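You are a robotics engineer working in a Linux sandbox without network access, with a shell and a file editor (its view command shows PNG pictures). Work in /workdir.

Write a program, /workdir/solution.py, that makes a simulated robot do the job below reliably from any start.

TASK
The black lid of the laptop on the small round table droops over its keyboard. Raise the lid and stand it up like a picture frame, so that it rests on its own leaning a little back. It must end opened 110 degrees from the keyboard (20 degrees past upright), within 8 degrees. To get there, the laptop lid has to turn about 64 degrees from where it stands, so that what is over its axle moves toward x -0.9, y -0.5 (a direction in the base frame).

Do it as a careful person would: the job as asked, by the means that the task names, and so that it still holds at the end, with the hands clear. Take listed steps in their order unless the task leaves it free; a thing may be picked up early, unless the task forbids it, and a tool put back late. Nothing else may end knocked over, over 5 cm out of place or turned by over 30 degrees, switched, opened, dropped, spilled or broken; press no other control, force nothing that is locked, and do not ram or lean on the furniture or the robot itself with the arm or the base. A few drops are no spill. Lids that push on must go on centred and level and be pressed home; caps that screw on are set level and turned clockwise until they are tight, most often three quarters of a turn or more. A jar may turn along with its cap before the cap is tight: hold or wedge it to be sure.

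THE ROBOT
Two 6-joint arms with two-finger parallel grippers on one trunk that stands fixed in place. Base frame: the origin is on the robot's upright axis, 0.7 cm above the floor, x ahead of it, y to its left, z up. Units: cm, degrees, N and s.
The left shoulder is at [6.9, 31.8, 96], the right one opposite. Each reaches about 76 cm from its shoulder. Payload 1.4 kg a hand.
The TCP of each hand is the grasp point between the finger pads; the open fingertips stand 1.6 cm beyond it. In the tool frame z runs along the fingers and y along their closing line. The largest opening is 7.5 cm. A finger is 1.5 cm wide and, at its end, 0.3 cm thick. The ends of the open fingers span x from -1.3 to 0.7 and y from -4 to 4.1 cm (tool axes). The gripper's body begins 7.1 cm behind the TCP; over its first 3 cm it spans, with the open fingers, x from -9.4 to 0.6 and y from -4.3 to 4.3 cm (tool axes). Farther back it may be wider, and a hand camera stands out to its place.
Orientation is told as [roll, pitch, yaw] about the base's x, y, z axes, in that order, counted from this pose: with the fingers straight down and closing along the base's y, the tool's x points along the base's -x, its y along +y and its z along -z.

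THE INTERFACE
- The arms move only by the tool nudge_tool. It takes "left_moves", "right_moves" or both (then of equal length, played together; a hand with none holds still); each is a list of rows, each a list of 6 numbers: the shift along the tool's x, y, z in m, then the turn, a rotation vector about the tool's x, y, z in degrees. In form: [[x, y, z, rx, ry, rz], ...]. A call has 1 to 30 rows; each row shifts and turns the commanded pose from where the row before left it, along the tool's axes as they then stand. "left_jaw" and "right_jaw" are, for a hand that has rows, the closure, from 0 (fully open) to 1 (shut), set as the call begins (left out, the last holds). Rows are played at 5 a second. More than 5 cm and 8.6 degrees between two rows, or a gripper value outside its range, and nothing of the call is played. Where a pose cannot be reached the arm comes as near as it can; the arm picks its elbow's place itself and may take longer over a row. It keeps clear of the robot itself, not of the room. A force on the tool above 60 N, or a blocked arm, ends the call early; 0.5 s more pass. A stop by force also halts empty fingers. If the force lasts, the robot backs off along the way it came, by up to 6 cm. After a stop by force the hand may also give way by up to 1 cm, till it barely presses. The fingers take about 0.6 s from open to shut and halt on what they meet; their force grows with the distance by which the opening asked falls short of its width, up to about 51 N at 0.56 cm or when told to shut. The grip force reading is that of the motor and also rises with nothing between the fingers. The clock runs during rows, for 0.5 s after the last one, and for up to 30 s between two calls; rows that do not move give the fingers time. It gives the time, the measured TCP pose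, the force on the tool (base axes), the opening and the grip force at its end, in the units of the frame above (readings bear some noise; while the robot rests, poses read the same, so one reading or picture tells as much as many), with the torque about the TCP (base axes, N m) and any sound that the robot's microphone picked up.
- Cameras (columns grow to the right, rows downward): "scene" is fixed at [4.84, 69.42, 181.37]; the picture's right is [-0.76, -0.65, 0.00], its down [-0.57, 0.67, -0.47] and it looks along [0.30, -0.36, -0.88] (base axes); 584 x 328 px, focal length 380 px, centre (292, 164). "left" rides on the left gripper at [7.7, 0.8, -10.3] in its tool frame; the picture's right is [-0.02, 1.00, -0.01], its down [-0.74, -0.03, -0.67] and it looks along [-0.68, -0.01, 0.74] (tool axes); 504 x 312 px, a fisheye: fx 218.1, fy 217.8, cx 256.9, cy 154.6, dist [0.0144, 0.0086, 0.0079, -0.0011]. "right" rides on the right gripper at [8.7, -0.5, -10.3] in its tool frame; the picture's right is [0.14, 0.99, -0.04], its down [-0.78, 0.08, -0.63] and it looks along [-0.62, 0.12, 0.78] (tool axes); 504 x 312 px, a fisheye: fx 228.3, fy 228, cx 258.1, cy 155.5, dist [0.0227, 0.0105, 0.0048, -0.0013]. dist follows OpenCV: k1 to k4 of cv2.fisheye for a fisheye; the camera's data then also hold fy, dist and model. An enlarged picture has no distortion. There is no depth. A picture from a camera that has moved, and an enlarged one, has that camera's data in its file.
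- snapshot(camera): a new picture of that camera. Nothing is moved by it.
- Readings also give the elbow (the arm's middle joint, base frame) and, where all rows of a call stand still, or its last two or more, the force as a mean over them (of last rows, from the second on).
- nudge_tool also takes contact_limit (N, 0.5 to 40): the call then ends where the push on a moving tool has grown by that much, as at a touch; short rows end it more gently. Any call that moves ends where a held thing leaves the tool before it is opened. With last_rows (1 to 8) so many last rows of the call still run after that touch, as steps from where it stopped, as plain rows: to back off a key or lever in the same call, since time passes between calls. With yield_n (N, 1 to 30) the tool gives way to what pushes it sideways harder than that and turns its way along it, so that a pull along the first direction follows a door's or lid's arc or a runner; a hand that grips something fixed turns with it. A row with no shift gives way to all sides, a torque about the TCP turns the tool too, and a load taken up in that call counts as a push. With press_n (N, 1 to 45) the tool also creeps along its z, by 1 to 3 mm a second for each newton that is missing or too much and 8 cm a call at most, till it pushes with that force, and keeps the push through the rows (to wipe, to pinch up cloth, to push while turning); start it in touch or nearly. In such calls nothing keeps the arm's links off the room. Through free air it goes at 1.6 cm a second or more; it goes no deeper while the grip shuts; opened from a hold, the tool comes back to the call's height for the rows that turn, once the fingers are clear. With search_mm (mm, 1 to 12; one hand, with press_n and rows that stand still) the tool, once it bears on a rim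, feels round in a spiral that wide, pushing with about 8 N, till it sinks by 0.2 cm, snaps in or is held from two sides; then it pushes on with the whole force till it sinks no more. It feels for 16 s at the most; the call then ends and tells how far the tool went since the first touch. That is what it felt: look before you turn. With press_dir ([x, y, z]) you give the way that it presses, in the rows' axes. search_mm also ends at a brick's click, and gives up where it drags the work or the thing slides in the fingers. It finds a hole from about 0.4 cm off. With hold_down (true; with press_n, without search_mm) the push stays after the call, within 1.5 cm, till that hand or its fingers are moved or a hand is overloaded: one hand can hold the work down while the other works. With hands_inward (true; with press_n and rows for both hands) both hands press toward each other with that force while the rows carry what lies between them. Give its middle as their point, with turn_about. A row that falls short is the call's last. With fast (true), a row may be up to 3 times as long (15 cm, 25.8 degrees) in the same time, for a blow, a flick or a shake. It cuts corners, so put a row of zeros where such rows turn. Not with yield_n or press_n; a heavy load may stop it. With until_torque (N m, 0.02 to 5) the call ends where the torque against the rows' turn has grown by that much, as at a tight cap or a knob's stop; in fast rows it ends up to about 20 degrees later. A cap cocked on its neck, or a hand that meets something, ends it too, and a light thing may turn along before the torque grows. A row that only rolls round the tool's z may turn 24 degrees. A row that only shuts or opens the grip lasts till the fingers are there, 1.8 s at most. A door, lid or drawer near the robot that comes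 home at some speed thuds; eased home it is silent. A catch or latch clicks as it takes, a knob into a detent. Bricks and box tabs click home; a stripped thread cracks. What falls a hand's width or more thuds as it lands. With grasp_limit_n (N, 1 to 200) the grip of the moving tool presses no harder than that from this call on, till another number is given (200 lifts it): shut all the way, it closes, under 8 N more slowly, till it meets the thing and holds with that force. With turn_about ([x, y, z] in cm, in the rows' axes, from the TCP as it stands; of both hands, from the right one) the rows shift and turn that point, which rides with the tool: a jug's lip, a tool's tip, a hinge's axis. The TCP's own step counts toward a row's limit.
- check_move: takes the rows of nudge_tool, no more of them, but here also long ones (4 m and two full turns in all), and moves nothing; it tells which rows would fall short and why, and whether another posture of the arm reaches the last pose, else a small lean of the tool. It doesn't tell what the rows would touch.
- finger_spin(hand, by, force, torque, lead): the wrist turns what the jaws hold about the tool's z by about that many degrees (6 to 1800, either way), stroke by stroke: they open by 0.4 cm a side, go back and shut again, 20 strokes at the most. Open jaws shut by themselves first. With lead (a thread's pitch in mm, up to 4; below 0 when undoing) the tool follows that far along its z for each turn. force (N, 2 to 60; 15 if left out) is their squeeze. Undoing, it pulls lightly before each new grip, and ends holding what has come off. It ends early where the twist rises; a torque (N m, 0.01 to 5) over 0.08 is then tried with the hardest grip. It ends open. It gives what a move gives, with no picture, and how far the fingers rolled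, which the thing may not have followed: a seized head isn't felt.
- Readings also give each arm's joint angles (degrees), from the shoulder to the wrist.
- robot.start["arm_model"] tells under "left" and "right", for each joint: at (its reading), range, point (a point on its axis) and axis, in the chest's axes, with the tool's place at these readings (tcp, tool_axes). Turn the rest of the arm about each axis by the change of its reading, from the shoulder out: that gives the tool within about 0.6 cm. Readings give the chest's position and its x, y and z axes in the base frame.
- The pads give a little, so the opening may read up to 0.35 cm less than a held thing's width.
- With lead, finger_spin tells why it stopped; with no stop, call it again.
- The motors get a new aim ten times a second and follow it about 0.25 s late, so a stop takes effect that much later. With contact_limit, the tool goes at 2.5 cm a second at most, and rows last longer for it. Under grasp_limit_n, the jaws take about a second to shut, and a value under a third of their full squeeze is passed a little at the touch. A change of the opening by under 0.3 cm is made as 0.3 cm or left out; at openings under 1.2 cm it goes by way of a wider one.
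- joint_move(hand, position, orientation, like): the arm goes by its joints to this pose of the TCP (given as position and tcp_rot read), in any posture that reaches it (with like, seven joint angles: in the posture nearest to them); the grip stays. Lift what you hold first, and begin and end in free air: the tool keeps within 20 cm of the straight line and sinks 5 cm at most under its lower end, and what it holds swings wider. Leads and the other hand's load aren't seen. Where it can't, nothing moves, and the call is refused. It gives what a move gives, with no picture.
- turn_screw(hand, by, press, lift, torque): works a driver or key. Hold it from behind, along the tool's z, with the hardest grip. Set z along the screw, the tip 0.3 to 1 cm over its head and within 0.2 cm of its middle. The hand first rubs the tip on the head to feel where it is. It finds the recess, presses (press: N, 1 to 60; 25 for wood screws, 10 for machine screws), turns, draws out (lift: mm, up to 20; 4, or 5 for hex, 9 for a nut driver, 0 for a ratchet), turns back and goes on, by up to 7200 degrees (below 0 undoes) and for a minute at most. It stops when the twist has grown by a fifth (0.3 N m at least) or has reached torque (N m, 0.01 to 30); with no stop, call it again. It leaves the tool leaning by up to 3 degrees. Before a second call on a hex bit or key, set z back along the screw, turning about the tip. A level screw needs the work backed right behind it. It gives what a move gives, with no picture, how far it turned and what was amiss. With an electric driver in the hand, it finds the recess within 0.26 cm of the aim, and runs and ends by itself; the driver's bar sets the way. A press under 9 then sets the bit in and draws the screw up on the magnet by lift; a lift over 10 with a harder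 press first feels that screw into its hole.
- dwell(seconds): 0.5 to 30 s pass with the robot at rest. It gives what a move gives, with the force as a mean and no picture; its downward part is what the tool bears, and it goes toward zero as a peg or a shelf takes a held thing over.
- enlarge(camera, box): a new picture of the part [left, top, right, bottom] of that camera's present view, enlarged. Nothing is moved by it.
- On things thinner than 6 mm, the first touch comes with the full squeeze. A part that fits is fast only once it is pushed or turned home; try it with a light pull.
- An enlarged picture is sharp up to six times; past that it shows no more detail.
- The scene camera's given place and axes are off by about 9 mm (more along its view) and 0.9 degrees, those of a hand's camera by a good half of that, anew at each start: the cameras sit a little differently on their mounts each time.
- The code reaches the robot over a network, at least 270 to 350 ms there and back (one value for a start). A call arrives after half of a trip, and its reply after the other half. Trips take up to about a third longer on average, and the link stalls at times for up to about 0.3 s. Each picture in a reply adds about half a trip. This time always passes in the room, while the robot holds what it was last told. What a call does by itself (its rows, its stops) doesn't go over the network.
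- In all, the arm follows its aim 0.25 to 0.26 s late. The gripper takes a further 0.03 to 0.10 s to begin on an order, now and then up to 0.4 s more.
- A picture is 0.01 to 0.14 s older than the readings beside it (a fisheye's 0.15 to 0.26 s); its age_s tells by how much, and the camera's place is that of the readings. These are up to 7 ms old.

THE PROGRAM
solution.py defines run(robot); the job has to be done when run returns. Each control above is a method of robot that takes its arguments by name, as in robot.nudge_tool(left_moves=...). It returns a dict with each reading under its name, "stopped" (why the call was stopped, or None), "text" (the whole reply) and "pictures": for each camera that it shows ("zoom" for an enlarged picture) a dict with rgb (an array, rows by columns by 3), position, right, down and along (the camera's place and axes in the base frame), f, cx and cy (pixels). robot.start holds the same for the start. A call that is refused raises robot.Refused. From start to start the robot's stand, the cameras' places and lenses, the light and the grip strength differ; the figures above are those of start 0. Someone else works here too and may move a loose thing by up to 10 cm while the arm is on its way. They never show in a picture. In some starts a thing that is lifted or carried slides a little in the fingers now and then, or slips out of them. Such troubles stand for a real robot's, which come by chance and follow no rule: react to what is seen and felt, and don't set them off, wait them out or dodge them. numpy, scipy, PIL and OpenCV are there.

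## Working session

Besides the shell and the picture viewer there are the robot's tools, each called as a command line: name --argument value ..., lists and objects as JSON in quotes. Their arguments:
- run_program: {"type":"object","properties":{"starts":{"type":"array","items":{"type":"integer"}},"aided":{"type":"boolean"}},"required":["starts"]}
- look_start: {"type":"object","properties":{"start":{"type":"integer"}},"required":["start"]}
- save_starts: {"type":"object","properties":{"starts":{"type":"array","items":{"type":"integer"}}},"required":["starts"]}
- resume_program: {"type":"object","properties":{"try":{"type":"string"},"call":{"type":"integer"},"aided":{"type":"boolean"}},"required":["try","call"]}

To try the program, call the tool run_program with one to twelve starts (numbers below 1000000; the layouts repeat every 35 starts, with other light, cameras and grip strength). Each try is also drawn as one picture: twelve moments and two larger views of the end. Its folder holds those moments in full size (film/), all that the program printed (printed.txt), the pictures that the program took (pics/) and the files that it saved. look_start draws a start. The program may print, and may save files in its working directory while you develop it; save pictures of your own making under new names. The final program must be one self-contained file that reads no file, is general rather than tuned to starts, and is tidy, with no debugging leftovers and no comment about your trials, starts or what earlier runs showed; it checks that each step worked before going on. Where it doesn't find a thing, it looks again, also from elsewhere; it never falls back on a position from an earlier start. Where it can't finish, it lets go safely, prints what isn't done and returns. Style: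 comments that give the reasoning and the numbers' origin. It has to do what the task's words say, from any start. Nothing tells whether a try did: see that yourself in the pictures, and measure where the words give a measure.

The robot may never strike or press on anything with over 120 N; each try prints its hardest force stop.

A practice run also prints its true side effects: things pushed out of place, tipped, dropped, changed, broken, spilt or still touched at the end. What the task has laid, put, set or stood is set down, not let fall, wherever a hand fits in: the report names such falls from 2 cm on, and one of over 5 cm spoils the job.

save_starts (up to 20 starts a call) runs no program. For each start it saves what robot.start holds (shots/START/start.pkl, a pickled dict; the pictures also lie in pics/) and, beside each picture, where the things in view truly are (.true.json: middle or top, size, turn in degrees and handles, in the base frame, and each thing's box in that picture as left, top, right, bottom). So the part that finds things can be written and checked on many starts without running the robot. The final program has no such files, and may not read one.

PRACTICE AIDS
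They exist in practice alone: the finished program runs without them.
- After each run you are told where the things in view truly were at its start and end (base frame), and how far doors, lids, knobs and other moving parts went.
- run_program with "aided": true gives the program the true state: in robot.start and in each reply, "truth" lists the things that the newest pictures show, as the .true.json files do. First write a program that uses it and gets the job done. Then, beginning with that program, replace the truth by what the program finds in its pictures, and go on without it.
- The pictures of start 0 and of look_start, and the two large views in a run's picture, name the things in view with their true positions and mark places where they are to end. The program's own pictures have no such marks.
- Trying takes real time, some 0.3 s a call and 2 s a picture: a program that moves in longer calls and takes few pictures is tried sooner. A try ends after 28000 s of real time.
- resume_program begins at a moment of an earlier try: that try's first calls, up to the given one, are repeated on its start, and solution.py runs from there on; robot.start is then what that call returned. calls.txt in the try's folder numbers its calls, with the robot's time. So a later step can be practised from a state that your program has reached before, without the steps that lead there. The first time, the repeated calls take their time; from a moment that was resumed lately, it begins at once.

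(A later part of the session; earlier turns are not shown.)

```bash
cd /workdir && ls && wc -l src/*.py && cat src/1_head.py && cat src/4_job.py
```

```text
__pycache__
aided.py
an1.py
an2.py
an3.py
an4.py
an5.py
an6.py
an7.py
batch.py
bench.py
build.py
cal.py
core.py
core_hook.py
core_old.py
core_v3.py
core_v4.py
core_v5.py
dev.py
e1.py
e10.py
e11.py
e12.py
e13.py
e14.py
e15.py
e16.py
e17.py
e18.py
e2.py
e3.py
e4.py
e5.py
e6.py
e7.py
e8.py
e9.py
ed.py
exp1.py
exp2.py
exp3.py
exp4.py
exp5.py
exp6.py
exp7.py
eyes.py
final.py
final_v1.py
geo.py
job.py
job_hook.py
job_old.py
job_ratchet.py
job_v3.py
job_v4.py
job_v5.py
kin.py
lever.py
lib.py
ov.py
photo.py
pics
rect.py
replay.py
rp.py
runs
s1.py
s2.py
s3.py
s4.py
s5.py
s6.py
s7.py
s8.py
s9.py
sheet.py
sheet2.py
sheet3.py
shots
sim.py
solution.py
src
src_v1
src_v2_backstop
st10.py
st11.py
st12.py
st13.py
st14.py
st15.py
st16.py
st17.py
st18.py
st19.py
st20.py
st21.py
st22.py
st4.py
st5.py
st6.py
st7.py
st8.py
st9.py
start0
study1.py
study2.py
study3.py
t.py
tab.py
top.py
top2.py
tr.py
try1.py
try2.py
wrap.py
   97 src/1_head.py
  190 src/2_see.py
  301 src/3_arm.py
  541 src/4_job.py
 1129 total
"""Stand the drooping lid of a laptop up at 110 degrees.

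The laptop lies loose with the back of its lid toward the robot, and its hinge may take several times
the 1 N m that the weight of its base can answer. So it is opened as a person would open it: a right
fingertip holds the palm rest down while the left hand draws the lid's top edge back. Two things help
where the left hand cannot get its fingers well behind that edge. The right hand first wedges the lid
up from beneath. If that is not enough, the laptop is drawn nearer, and put back once it is open.

Units are cm, degrees, N and N m. Places on the laptop are given in its own frame: from the middle of
the hinge, x toward the front edge of its base, y along the hinge to the robot's left, and z up.
"""
from collections import namedtuple
from contextlib import contextmanager, suppress

import cv2
import numpy as np
from scipy.optimize import least_squares
from scipy.spatial.transform import Rotation

LOG = lambda *a, **k: None
P = {}  # LOG(
GOAL, TOLERANCE = 110., 8.
UP = np.array([0., 0., 1.])

# The laptop's build, as measured in close pictures. The screen and the back of the lid lie a little
# off the plane through the hinge's axis. Boxes are given by two corners, the lid's in its own axes.
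LID_LENGTH, HALF_WIDTH, SCREEN, BACK, BASE_DEPTH, BASE_HEIGHT = 22.2, 14.8, .4, .9, 22.9, 1.5
LID = np.array([[-.2, -HALF_WIDTH, SCREEN], [LID_LENGTH, HALF_WIDTH, BACK]])
BASE = np.array([[.1, -HALF_WIDTH, -BASE_HEIGHT], [BASE_DEPTH, HALF_WIDTH, 0]])
DECK = np.array([[.1, -HALF_WIDTH, -.001], [BASE_DEPTH, HALF_WIDTH, 0]])
KEYS = np.array([[2.35, -13.55, 0], [13.35, 13.55, .001]])
CENTRE = np.array([BASE_DEPTH / 2, 0, 0])
# Where the right fingertip bears: on the palm rest, between the keys and the cable at the front edge.
SEAT = np.array([14.5, -11, 0])


class Halted(Exception):
    """A step cannot go on. The hands draw back, and the job goes on from what is then seen."""


class GivenUp(Exception):
    """The job cannot be finished."""


def turn(axis, degrees):
    """The rotation matrix about a unit axis."""
    x, y, z = axis
    cross, angle = np.array([[0, -z, y], [z, 0, -x], [-y, x, 0]]), np.radians(degrees)
    return np.eye(3) + np.sin(angle) * cross + (1 - np.cos(angle)) * cross @ cross


def degrees_of(rotation):
    return Rotation.from_matrix(rotation).as_rotvec(degrees=True)


def unit(vectors):
    return vectors / np.linalg.norm(vectors, axis=-1, keepdims=True)


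def bearing(point):
    return np.degrees(np.arctan2(point[1], point[0]))


def lid_axes(angle):
    """The lid's axes in the laptop's frame, as rows: up the lid, along the hinge, out of its back."""
    return turn([0, 1, 0], angle)


class Laptop:
    """Where the hinge is, which way the laptop faces, how far its lid is open and its front raised."""

    def __init__(self, hinge, yaw, angle, tilt=0):
        self.hinge, self.yaw, self.angle, self.tilt = np.array(hinge, float), yaw, angle, tilt
        self.axes = turn(UP, yaw) @ lid_axes(tilt).T

    @classmethod
    def of(cls, numbers):
        return cls(numbers[:3], *numbers[3:6])

    def numbers(self):
        return np.r_[self.hinge, self.yaw, self.angle, self.tilt]

    def world(self, points):
        return self.hinge + np.asarray(points) @ self.axes.T

    def local(self, points):
        return (np.asarray(points) - self.hinge) @ self.axes

    def middle(self):
        """Halfway between the centres of base and lid: the point for a camera to look at."""
        return self.world((CENTRE + LID_LENGTH / 2 * lid_axes(self.angle)[0]) / 2)

    def opened(self, angle, tilt=0):
        return Laptop(self.hinge, self.yaw, angle, tilt)

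    def shifted(self, shift):
        return Laptop(self.world(shift), self.yaw, self.angle)
# ---------------------------------------------------------------------------------- getting about

TRUNK = np.array([[-12, -36, 0], [12, 36, 102]])
# The other things stand left of the laptop's own place: tall ones beside it, low ones nearer by.
CLUTTER = np.array([[[2, 16, 0], [40, 60, 34]], [[-16, 16, 0], [40, 60, 9]]])
ASIDES = ([0, 0, 0], [-6, -6, 0], [6, -8, -5], [0, 8, 3])  # other viewpoints, for a look that fails
WELL_SEEN = 1.5 * CHANCE


def box_distance(points, box):
    beyond = np.maximum(box[0] - points, points - box[1])
    return np.linalg.norm(np.maximum(beyond, 0), axis=1) + np.minimum(beyond.max(axis=1), 0)


def apart(a, b):
    return np.linalg.norm(a.world(CENTRE) - b.world(CENTRE))


class Watcher(Rig):
    """Keeps track of the laptop, and takes the hands past it."""

    def __init__(self, robot):
        super().__init__(robot)
        table = find_table(robot.start['pictures'].values())
        # Until it has been seen, a laptop with an upright lid in mid-table stands in for it.
        self.laptop = self.home = Laptop(table + BASE_HEIGHT * UP, bearing(table), 90)
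        self.slips = {}
        self.busy = False  # a hand has left its viewpoint since the last look

    def other(self, arm):
        return self.left if arm is self.right else self.right

    def drawn(self):
        """How far the laptop is from its own place, toward the robot."""
        return CENTRE[0] - self.home.local(self.laptop.world(CENTRE))[0]

    def travel(self, arm, goal, opening=0):
        """Go straight if that is clear of everything by 3 cm, else by way of one or two sampled postures."""
        other = self.other(arm)
        others, sizes = other.balls(other.joints, other.width)

        def room(q):
            centres, radii = arm.balls(q, max(opening, arm.width))
            local = self.laptop.local(centres)
            return np.min([box_distance(local @ lid_axes(self.laptop.angle).T, LID), box_distance(local, BASE),
                           centres[:, 2] - self.laptop.hinge[2], box_distance(centres, TRUNK),
                           *(box_distance(self.home.local(centres), box) for box in CLUTTER),
                           (np.linalg.norm(centres[:, None] - others, axis=2) - sizes - 1.5).min(axis=1)] - radii, axis=1)

        def clear(a, b):
            return all(np.all(room(q) > need) for q in np.linspace(a, b, 2 + int(np.abs(b - a).max() / 4)))

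        start = arm.aim
        need = np.minimum(3, np.minimum(room(start), room(goal)) - .3)
        spread = np.random.default_rng(0).normal(size=(600, 6)) * np.linspace(0, 1, 600)[:, None] ** .5
        outward, inward = [start], [goal]
        for q in np.clip((start + goal) / 2 + spread * [30, 40, 50, 50, 40, 40], arm.low, arm.high):
            pairs = []
            if clear(q, start):
                outward.append(q)
                pairs += [(q, b) for b in inward]
            if clear(q, goal):
                inward.append(q)
                pairs += [(a, q) for a in outward]
            way = next((pair for pair in pairs if clear(*pair)), None)
            if way:
                for stop in (*way, goal):
                    if stop is not arm.aim:
                        self.move({arm: stop}, {arm: opening})
                return
        raise Halted(f'the {arm.side} hand finds no clear way')

    def sight(self, arms, anew=False):
        """The laptop as the scene camera and these hands now show it, or None if they do not.

        Its height and the cameras' slips are found anew only at first, when both hands are free.
        """
        views = {}
        for name, arm in [('scene', None)] + [(arm.side, arm) for arm in arms]:
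            picture = self.robot.snapshot(camera=name)['pictures'][name]
            pivot, doubt = (arm.place(arm.joints), HAND_DOUBT) if arm else (np.array(picture['position']), SCENE_DOUBT)
            known = (np.zeros(7), doubt) if anew else (self.slips[name], doubt / 4)
            views[name] = View(picture, self.laptop.middle(), pivot, *known)
        raised = self.laptop.tilt > 0
        angles = [self.laptop.angle] if raised else np.arange(self.home.angle - 6, 130, 6)
        search = (44, np.arange(36, 90, 6), 3) if anew else (20, angles, .01)
        fit = locate(list(views.values()), self.laptop, *search)
        LOG(self, 'sight', views=views, fit=fit)
        if max(fit.shares[1:]) < WELL_SEEN:
            return None
        if anew:
            self.slips = dict(zip(views, fit.slips))
        return fit.laptop if raised else fit.laptop.opened(fit.laptop.angle)

    def observe(self, anew=False, arms=None):
        """Draw the hands back and look; if that fails, look from elsewhere."""
        arms = arms or [self.right, self.left]
        for aside in ASIDES:
            for arm in arms:
                self.travel(arm, view_pose(arm, self.laptop.middle(), aside))
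            seen = self.sight(arms, anew)
            if seen:
                self.laptop, self.home, self.busy = seen, seen if anew else self.home, False
                return
        raise GivenUp('the laptop cannot be made out')

    def approach(self, arm, goal, opening=0):
        """Travel, and let the other hand see whether someone has moved the laptop meanwhile."""
        before = self.laptop

        def moved(seen):  # the bounds are about three times the scatter of a look
            return not seen or apart(seen, before) > 1.7 or abs(seen.yaw - before.yaw) > 4

        self.travel(arm, goal, opening)
        if not self.busy and moved(self.sight([self.other(arm)])):
            self.observe()
            if moved(self.laptop):
                self.home = Laptop.of(self.home.numbers() + self.laptop.numbers() - before.numbers())
                raise Halted('the laptop has been moved')
            self.laptop = before
            self.travel(arm, goal, opening)
        self.busy = True


# -------------------------------------------------------------------------------------------- steps

REACH, STRONG_REACH = 72.5, 66  # from the right shoulder to the seat: there it can press with 19 and 25 N
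# From the seat: the right hand comes in from the side, over the laptop's plug and under its lid.
WAY_IN = ([-4, -14, 11], [-2, -10, 4.5], [-.5, -4, 3], [0, 0, 1.7])
WAY_OUT = ([0, 0, 1.5], [0, -3, 3], [-2, -15, 10])
# Fingers that are to back the base go right down to the table first, so as not to slide over it.
WAY_BEHIND = ([-4.5, -10, 4], [-2.5, -10, 0], [-2.5, -10, -2.5], [0, -10, -1.4])
MAX_TILT = 35
SQUARE = dict(shut=1, wrist=70, least=0)  # a lightly loaded pinch, with the pads flat on the lid
PULL_ACROSS = -8  # pulling nearly in line with the seat does not twist the laptop round


class Holds(Watcher):
    """The ways in which a hand takes hold of the laptop. Each lets go again, also when it is halted."""

    def __init__(self, robot):
        super().__init__(robot)
        self.seat = SEAT

    def distance(self):
        return np.linalg.norm(self.laptop.opened(0).world(SEAT) - self.right.points[1])

    def tip(self, laptop):
        return laptop.local(self.right.place(self.right.bent(), lower_tip(self.right.width)))

    def seated(self, stage=0, lift=0):
        return wedge_pose(self.right, self.laptop, stage, self.seat + lift * UP)[0]

    def pressing(self, force, stage=0, opening=0):
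        return self.right.pushing(self.seated(stage), lower_tip(opening), self.laptop.axes @ force)

    @contextmanager
    def holding_down(self, far=False):
        """Set the right fingertip on the palm rest; if the base lies flat, feel how high that is.

        Once the laptop has been drawn from under the cable, it can bear further out, on a longer lever.
        """
        further = np.clip(REACH - 1 - self.distance(), 0, 2.5) if far and self.drawn() > 8 else 0
        right, self.seat = self.right, SEAT + [further, 0, 0]
        outside, *way = (right.shifted(self.seated(), self.laptop.axes @ offset) for offset in WAY_IN)
        self.approach(right, outside)
        try:
            for q in way:
                self.move({right: q}, step=1.7)
            if not self.laptop.tilt:
                self.move({right: self.pressing([0, 0, -12])}, step=1.5, wait=1)
                tip = self.tip(self.laptop)
                LOG(self, 'seated', f=tip[0] * 10, h=tip[1] * 10, z=tip[2] * 10)
                if np.any(np.abs(tip - self.seat) > [4.5, 3, 3]):
                    raise Halted('the fingertip has not found the palm rest')
                self.seat[2] = tip[2]
            yield
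            self.move({right: self.pressing([0, 0, -2])}, step=2)  # lifted under load, it would drag the laptop
        finally:
            for offset in WAY_OUT:
                self.move({right: right.shifted(self.seated(), self.laptop.axes @ offset)}, {right: 0}, step=2)

    @contextmanager
    def backing(self, arm, spots):
        """Bring shut fingers up behind the laptop; yields their aim for a given push on it."""
        laptop = self.laptop
        outside, *way = (backstop_pose(arm, laptop, spot) for spot in spots)
        self.travel(arm, outside)
        try:
            for q in way:
                self.move({arm: q}, step=1.5)
            yield lambda forward, down: arm.pushing(way[-1], FINGERTIP, laptop.axes @ [forward, 0, -down])
        finally:
            for q in (way[0], outside):
                self.move({arm: q}, step=2)

    @contextmanager
    def astride(self, arm, across):
        """Put the open fingers over the lid's top edge; yields that hold."""
        hook = Hook(arm, self.laptop, across)
        q, rot = hook.q, arm.pose(hook.q)[1]
        gap, ahead = -pad_normal(arm, rot), rot[:, 2]  # the far finger passes 2 cm clear of the edge
        self.approach(arm, arm.shifted(q, 2 * gap - 8 * ahead + 2 * UP), OPEN)
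        try:
            self.move({arm: arm.shifted(q, 2 * gap - 3 * ahead)}, step=2)
            self.move({arm: arm.shifted(q, 2 * gap + .5 * ahead)}, step=1.5)
            if hook.skew > 60:  # the bite is shallow then: settle till the near finger rests on the lid
                self.move({arm: arm.shifted(q, .7 * gap + 1.2 * ahead - 1.5 * UP)}, step=1.5)
            self.move({arm: arm.pushing(q, [0, 0, 0], 3 * ahead - 3 * gap)}, step=1.5, wait=1)
< truncated lines 429-503 >
...          goals = {arm: arm.pushing(hook.q, bite(arm, hook.skew), laptop.axes @ [*forces[0], .45 * forces[0, 0] - 4])}
                if held:
                    goals[self.right] = self.pressing([*forces[1], -12])
                self.move(goals, step=1.2)
                lags = (self.laptop.world(spots) - touching()) @ laptop.axes
                LOG(self, 'drag', d=aimed * 10, s=hook.skew, **{f'F{i}': v for i, v in enumerate(forces.ravel())}, **{f'e{i}': 10 * v for i, v in enumerate(lags.ravel())})
                forces = np.clip(forces + np.clip(1.5 * lags[:, :2], -2, 2), [-18 if held else -13, -4], [2, 4])
                following = lags[:, 0].min() > -1
                if np.abs(lags[:, 2]).max() > 2.5 or following and aimed == way:
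                    break
                aimed, waited = (min(way, aimed + 1), 0) if following else (aimed, waited + 1)

    def haul(self, hook, target, helping=None, backed=0):
        """Draw the lid up to 4 degrees toward the target, and raise or ease the torque by how it followed."""
        wanted, before = np.clip(target - hook.angle, -4, 4), hook.angle
        aim, shove, opening, grip = hook.hauling(wanted * np.interp(hook.skew, [40, 65], [1, .25]), backed)
        goals = {self.left: aim, self.right: helping(shove)} if helping else {self.left: aim}
        self.move(goals, {self.left: opening}, step=1.5, wait=1, grasp_limit_n=grip)
        hook.feel()
        change = np.clip(.16 * (.8 * wanted - hook.angle + before), -.55, .15 if 0 < hook.shut < 1 else .55)
        hook.torque = np.clip(hook.torque + change, 0, 6.5)

    def spread(self, hook, goal, sparing=False):
        """Haul the lid to the goal while the right fingertip presses the base flat; tells if it got there.

        When sparing, it stops where a skewed hold would be apt to slip, since a better one is to be had.
        """
        flat, angle, tilt = hook.laptop, hook.angle, self.laptop.tilt
        spots, felt, press, widest, waited = [], tilt, 0 if tilt else 30, angle - tilt, 0
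        for _ in range(70):
            # Lid and base share the rest of the way; the base is aimed 4 degrees into the table.
            rest = np.clip((goal - hook.angle + felt - 4) / (goal - angle + tilt), 0, 1)
            low = rest * (tilt + 4) - 4
            press = np.clip(press + np.clip(.7 * (felt - low), -3, 3), 0 if tilt else 30, 30)
            if hook.shut or hook.skew < 56 and hook.torque > .5:
                hook.shut = min(1, hook.shut + .25)
            self.laptop = flat.opened(hook.angle - max(0, low), max(0, low))
            # The fingertip's friction takes a part of the left hand's shove.
            self.haul(hook, goal + 1 - rest * (goal + 1 - angle),
                      lambda shove: self.pressing([np.clip(.45 * shove + 2, 0, (.1 if tilt else .25) * press), 0, -press]),
                      backed=min(25, press) * np.sin(np.radians(self.laptop.tilt)))
            tip = self.tip(flat) - self.seat[2] * UP
            felt = bearing(tip[::2])
            spots.append([np.linalg.norm(tip[::2]), tip[1]])
            self.laptop = flat.opened(hook.angle - felt, felt) if felt > 4 else flat.opened(hook.angle)
            LOG(self, 'pull', **({f'{w}{i}': v for w, q in (('a', self.right.aim), ('j', self.right.joints)) for i, v in enumerate(q)} if P.get('q') else {}), s=hook.skew, T=hook.torque * 10, N=press, est=hook.angle, a=felt, r=hook.radius * 10, f=10 * spots[-1][0], h=10 * spots[-1][1])
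            widest, waited = (hook.angle - felt, 0) if hook.angle - felt > widest + 1 else (widest, waited + 1)
            if hook.angle > goal - 1 and felt < 4:
                return True
            # A laptop that slides takes the fingertip along, and its lid's edge does not rise as it comes nearer.
            dragged = np.hypot(max(spots)[0] - spots[-1][0], spots[0][1] - tip[1]) > (5 if tilt or hook.angle > 90 else 1.4)
            sinking = not tilt and hook.angle < min(85, angle + 20) and hook.radius < hook.first_radius - .8
            straining = sparing and hook.torque > np.interp(hook.skew, [45, 52, 70], [7, 3.3, 2.2])
            if dragged or sinking or straining or waited > 14 or not 17 < hook.radius < LID_LENGTH + 3.5:
                break
        return False

    def pull(self, sparing):
        """Open the laptop as it lies."""
        laptop = self.laptop
        with self.holding_down(far=True):
            self.move({self.right: self.pressing([2, 0, -26])}, step=1.5)
            with self.astride(self.left, PULL_ACROSS) as hook:
                # Near the goal the felt angle's error stays as it is, so the seen angle can take it out.
                return self.spread(hook, GOAL + (hook.angle - laptop.angle) * (laptop.angle > 90), sparing)

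    def swing(self, hook, by):
        """Tip the whole laptop about its rear edge. The jaws lever it, as they close or open on the skewed lid."""
        left, flat = self.left, hook.laptop
        for angle in np.linspace(hook.angle, hook.angle + by, 2 + int(abs(by) / 3)):
            hook.q, hook.skew = hook_pose(left, flat.opened(angle), hook.across, hook.q, **SQUARE)
            pad, along = bite(left, hook.skew, 1), flat.axes @ lid_axes(angle)[0]
            inward = np.interp(hook.skew, [20, 45, 60], [3, P.get('i1', 7), P.get('i2', 10)]) + np.clip(8 * (hook.radius - hook.first_radius), 0, 8)
            lead = left.lead(hook.q, left.place(hook.q, pad), -inward * along, -P.get('cp', 1.1) * flat.axes[:, 1])
            self.move({left: hook.q + lead}, {left: 2 * pad[1] - P.get('sq', .3)}, step=1, grasp_limit_n=40)
            hook.feel()
            LOG(self, 'rear', s=hook.skew, est=hook.angle, r=hook.radius * 10)
        hook.torque = hook.shut = 1

    def unfold(self):
        """Open the laptop like a book, on its rear edge: the hands then push against each other.

        That needs little friction, and raising the front takes no more than the base's weight does.
        """
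        left, flat = self.left, self.laptop
        with self.astride(left, PULL_ACROSS) as hook:
            try:
                # By feel, sliding is much like tipping. So it goes by short stages, and the right hand looks on.
                goal = min(84 - flat.angle, MAX_TILT)
                for _ in range(7):
                    by = min(P.get('by', 10), goal - self.laptop.tilt)
                    self.laptop = self.laptop.opened(self.laptop.angle, self.laptop.tilt + by)
                    self.swing(hook, by)
                    self.observe(arms=[self.right])
                    self.busy, hook.laptop = True, self.laptop.opened(self.laptop.angle)
                    hook.feel()
                    hook.first_radius, hook.across = hook.radius, hook.pad()[1]
                    LOG(self, 'seen', est=hook.angle, r=hook.radius * 10)
                    if self.laptop.tilt > goal - 5 or apart(self.laptop, flat) > 7:
                        break
                if self.laptop.tilt < goal / 2:
                    raise Halted('the laptop has not come up on its edge')
                with self.holding_down(far=True):
                    self.spread(hook, GOAL - 3)
                    hook.torque = min(hook.torque, 1)
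                    self.haul(hook, hook.angle, lambda shove: self.pressing([0, 0, -2]))
            finally:
                if self.laptop.tilt > 4:
                    self.swing(hook, -self.laptop.tilt - 4)
                self.laptop = hook.laptop.opened(hook.angle)

    def guide(self, end):
        """Pinch the middle of the lid's top edge, and lead the laptop to this place and angle."""
        left, laptop = self.left, self.laptop
        with self.astride(left, 0) as hook:
            q = hook_pose(left, laptop, 0, hook.q, **SQUARE)[0]
            self.move({left: q}, {left: 3}, step=1.5)
            self.move({left: q}, {left: 0}, wait=5, grasp_limit_n=35)
            LOG(self, 'pinched')
            if left.width < .2:
                raise Halted('the fingers have missed the lid')
            offset, way = left.bent() - q, end.numbers() - laptop.numbers()
            # The lead begins as 3 N against the table's friction, and then takes up whatever lag is left.
            lead = left.lead(q, laptop.hinge + 8 * UP, 3 * way[:3] / max(1, np.linalg.norm(way[:3])))
            count = 1 + int(np.linalg.norm(way / [2, 2, 2, 5, 5, 5]))
            for share in np.minimum(np.arange(1, count + 8) / count, 1):
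                self.laptop = Laptop.of(laptop.numbers() + share * way)
                q = hook_pose(left, self.laptop, 0, q, **SQUARE)[0]
                self.move({left: q + left.share(q, lead) * lead}, step=.8)
                lead = np.clip(lead + .6 * (q + offset - left.bent()), -15, 15)
                LOG(self, 'guide', **{f'l{i}': v for i, v in enumerate(lead)}, lag=10 * np.linalg.norm(left.place(q + offset) - left.place(left.bent())))
                if share == 1 and np.linalg.norm((left.place(q + offset) - left.place(left.bent()))[:2]) < .4:
                    break


# ---------------------------------------------------------------------------------------------- job

# How far the laptop may be drawn in for a better hold, and to get it within reach at all: the table
# behind it is free that far, and its rear corners come to the table's edge at 22 cm.
ROOM, MOST_ROOM = 11.5, 20
GOOD_SKEW = 32  # from here on a pinch holds the stiffest hinge; each cm nearer gains about 2.5 degrees


class Job(Hands):
    """Chooses each step from what the last look showed and from what the hands have found out."""

    def __init__(self, robot):
        super().__init__(robot)
        self.stiff = self.loose = self.sticky = False  # the hinge, the hinge, the table
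        self.wedged = self.guided = False
        self.drags, self.failures, self.stroke = 0, 0, 3.5

    def skew(self, arm, across):
        return hook_pose(arm, self.laptop, across)[1]

    def fetch(self, arm, way):
        """Draw the laptop nearer with one hand, by short strokes until it has been seen to slide.

        Taking it to one side of its middle steers it, and walks it over a sticky table.
        """
        before, twist = self.laptop, self.home.yaw - self.laptop.yaw
        choices = (np.clip(twist / 3, -2, 2), -3) if not self.sticky else (5, 2) if twist > 4 else ()
        self.drag(arm, min(way, self.stroke), next((across for across in choices if self.skew(arm, across) < MAX_SKEW), -6))
        self.observe()
        self.loose = self.laptop.angle > before.angle + 5
        slid = apart(self.laptop, before) > .4 * min(way, self.stroke)
        self.sticky |= not (slid or self.loose)
        self.stroke = 3.5 if self.sticky else 8

    def improve_hold(self, way):
        """Draw the laptop nearer with both hands, or with the right till the left can get behind the lid."""
        self.drags += 1
        for across, most in ((-4, 62), (-2, 68), (0, 72), (2, MAX_SKEW - 1)):
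            if self.skew(self.left, across) < most:
                with self.holding_down():
                    self.drag(self.left, min(way, 8 - across), across, held=True)
                return self.observe()
        self.fetch(self.right, way)

    def raise_lid(self):
        laptop = self.laptop
        distance, drawn = self.distance(), self.drawn()
        if distance > REACH and drawn < MOST_ROOM and self.skew(self.left, 0) < MAX_SKEW:
            return self.fetch(self.left, distance - REACH + 2)
        skew = self.skew(self.left, PULL_ACROSS)
        way = max(min(ROOM - drawn, (skew - GOOD_SKEW) / 2.5), min(MOST_ROOM - drawn, distance - STRONG_REACH))
        may_drag = way > 2.5 and self.drags < 4 + 3 * self.sticky
        may_wedge = not self.wedged and skew > (54 if self.stiff else 48) and laptop.angle < 64
        if may_wedge:
            self.wedged = True
            self.stiff |= not self.wedge()
        elif may_drag and (self.stiff or skew > 72):
            self.improve_hold(way)
            # Nearer by, the right arm is stronger, so the wedge is worth one more go at the end of the way.
            self.wedged = apart(self.laptop, self.home) < ROOM - 2.5
            return
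        elif skew > MAX_SKEW + 1:
            raise GivenUp('the left hand cannot get behind the lid')
        elif self.failures > 3:
            raise GivenUp('the hinge is too stiff for the hold that the hands can get')
        elif self.failures % 2 != P.get('book', 0) and not may_drag and laptop.angle < 78:
            self.unfold()
        else:
            self.stiff |= not self.pull(sparing=may_drag)
        self.observe()
        self.failures += not (may_wedge or may_drag) and self.laptop.angle < laptop.angle + 3 + 4 * apart(self.laptop, laptop)

    def step(self):
        """Do the next thing and look at what came of it; tells whether there was anything to do."""
        laptop, home = self.laptop, self.home
        if apart(laptop, home) > MOST_ROOM + 6 or abs(laptop.yaw - home.yaw) > 45:
            raise GivenUp('the laptop has slid too far to go on safely')
        # A look is good to about 1.5 degrees. While the lid is still to hand, less is put up with.
        short = GOAL - laptop.angle > (TOLERANCE - 1.5 if self.guided else 4.5)
        over = laptop.angle - GOAL > TOLERANCE - 2.5
        if short and not self.loose:
            self.raise_lid()
        elif short or over or apart(laptop, home) > 3.8 or abs(laptop.yaw - home.yaw) > 20:
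            # The cable on the palm rest slips off when the laptop is drawn in, and is pushed ahead of it on
            # the way back. Stopping 2.5 cm short keeps both of them within 5 cm of their places.
            self.guided = True
            self.guide(home.shifted([-2.5, 0, 0]).opened(GOAL if short or over else laptop.angle))
            self.observe()
        else:
            return False
        return True

    def work(self):
        for _ in range(2):  # the first look only aims the second
            self.observe(anew=True)
        unsure = False
        for _ in range(20):
            try:
                if unsure:
                    self.observe()
                unsure = False
                if not self.step():
                    return
            except Halted as why:
                print(f'A step was halted: {why}')
                unsure = True
        raise GivenUp('the steps have run out')

    def withdraw(self):
        for arm in (self.left, self.right):
            self.travel(arm, view_pose(arm, self.laptop.middle()))


def run(robot):
    job = Job(robot)
    try:
        job.work()
        print(f'Done: the lid stands at {job.laptop.angle:.0f} degrees.')
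    except (GivenUp, Halted, robot.Refused) as why:
        print(f'Not done: {why}. The lid was last at {job.laptop.angle:.0f} degrees, '
              f'and the laptop {apart(job.laptop, job.home):.0f} cm from its place.')
        with suppress(Halted, robot.Refused):
            job.withdraw()
```

```bash
cd /workdir && sed -n 200,285p src/4_job.py
```

```text
        hook = Hook(arm, self.laptop, across)
        q, rot = hook.q, arm.pose(hook.q)[1]
        gap, ahead = -pad_normal(arm, rot), rot[:, 2]  # the far finger passes 2 cm clear of the edge
        self.approach(arm, arm.shifted(q, 2 * gap - 8 * ahead + 2 * UP), OPEN)
        try:
            self.move({arm: arm.shifted(q, 2 * gap - 3 * ahead)}, step=2)
            self.move({arm: arm.shifted(q, 2 * gap + .5 * ahead)}, step=1.5)
            if hook.skew > 60:  # the bite is shallow then: settle till the near finger rests on the lid
                self.move({arm: arm.shifted(q, .7 * gap + 1.2 * ahead - 1.5 * UP)}, step=1.5)
            self.move({arm: arm.pushing(q, [0, 0, 0], 3 * ahead - 3 * gap)}, step=1.5, wait=1)
            hook.feel()
            hook.first_radius = hook.radius
            LOG(self, 'straddled', skew=hook.skew, est=hook.angle, r=hook.radius * 10)
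            yield hook
        finally:
            q = arm.bent()
            rot = arm.pose(q)[1]
            gap, ahead = -pad_normal(arm, rot) * np.interp(arm.width, [4, 7], [0, 2]), rot[:, 2]
            self.move({arm: q}, step=1, grasp_limit_n=8)  # unload first, so that the hand does not spring
            self.move({arm: arm.shifted(q, gap - ahead)}, {arm: OPEN}, step=.5, wait=2, grasp_limit_n=FULL_GRIP)
            self.move({arm: arm.shifted(q, gap - 8 * ahead + 2 * UP)}, step=2)
            LOG(self, 'off')


class Hands(Holds):
    """What the hands do to the laptop."""

    def wedge(self):
        """Prise the lid up with the right hand's heel; tells whether the hand got through its stroke.

        The push on the sloping screen would shove the laptop toward the robot, so the left fingers
        back its rear edge.
        """
        left, right, laptop = self.left, self.right, self.laptop
        # The stroke begins at the stage where the heel is still just clear of the screen.
        stages = list(np.arange(6, np.interp(laptop.angle, [46, 54, 62], [1.6, 2.8, 3.6]), -.2))
        with self.holding_down(), self.backing(left, WAY_BEHIND) as backing:
            self.move({right: self.seated(lift=1)}, step=2)
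            self.move({right: self.seated(min(stages[-1] - .1, 3), .7)}, step=2)
            q, heave, trim, waited = self.seated(stages[-1]), 0., np.zeros(3), 0
            while waited < 12:
                q, opening = wedge_pose(right, laptop, stages[-1], self.seat, q)
                tip, top = right.place(q, [lower_tip(opening), heel(opening)])
                angle = bearing(laptop.local(top)[::2])
                normal = laptop.axes @ lid_axes(angle)[2]
                trim[2] = -12 - .7 * heave  # the tip bears down harder than the heel lifts
                lead = right.lead(q, tip, laptop.axes @ trim) + right.lead(q, top, heave * normal)
                share = right.share(q, lead)
                heave *= share
                self.move({right: q + share * lead, left: backing(max(1, .85 * heave - 3), 4)},
                          {right: opening}, step=1.5, wait=1, grasp_limit_n=FULL_GRIP)
                lag = (top - right.place(right.bent(), heel(opening))) @ normal
                strayed = self.tip(laptop) - self.seat
                self.laptop = laptop.opened(max(angle, laptop.angle))
                LOG(self, 'wedge', s=stages[-1] * 100, heave=heave, sh=share * 100, lag=lag * 10, f=strayed[0] * 10, h=strayed[1] * 10, z=strayed[2] * 10)
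                # The arm gives about 1 cm to 3 N, so this gain takes up a lag in one go.
                heave = max(0, heave + np.clip(3 * lag, -4, 3))
                trim = np.clip(trim - .5 * (strayed - [1.3 * lag, 0, 0]), -6, 6)
                waited += 1 if share == 1 else 4
                if strayed[2] > 1.2 or heave > 27 or len(stages) == 1 and lag < .5:
                    break
                if lag < .8 and len(stages) > 1:
                    stages.pop()
                    waited = 0
            self.move({right: self.pressing([0, 0, -4], max(2, stages[-1] - 1.5), 6), left: backing(1, 4)}, step=2)
            self.move({right: self.seated(2, 1)}, {right: 0}, step=2)
        return stages[-1] > 5.5

    def drag(self, arm, way, across, held=False):
        """Slide the laptop nearer by its lid's top edge, and a little away from the other things.

        When it is held, the right fingertip rides along and keeps it from rearing up or twisting.
        """
        laptop, turned = self.laptop, np.clip(self.home.yaw - self.laptop.yaw, -way, way)
        with self.astride(arm, across) as hook:
            def touching():
                return laptop.world([hook.pad(), self.tip(laptop)][:1 + held])

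            spots, forces = laptop.local(touching()), np.array([[-2., 0], [0, 0]][:1 + held])
            aimed = waited = 0
            while waited < 9:
                self.laptop = Laptop(laptop.world([-aimed, -.15 * aimed, 0]), laptop.yaw + turned * aimed / way, laptop.angle)
                hook.q, hook.skew = hook_pose(arm, self.laptop, across, hook.q)
                # Bearing down like this keeps the pad on the edge, and is too little to shut a soft hinge.
                goals = {arm: arm.pushing(hook.q, bite(arm, hook.skew), laptop.axes @ [*forces[0], .45 * forces[0, 0] - 4])}
                if held:
```

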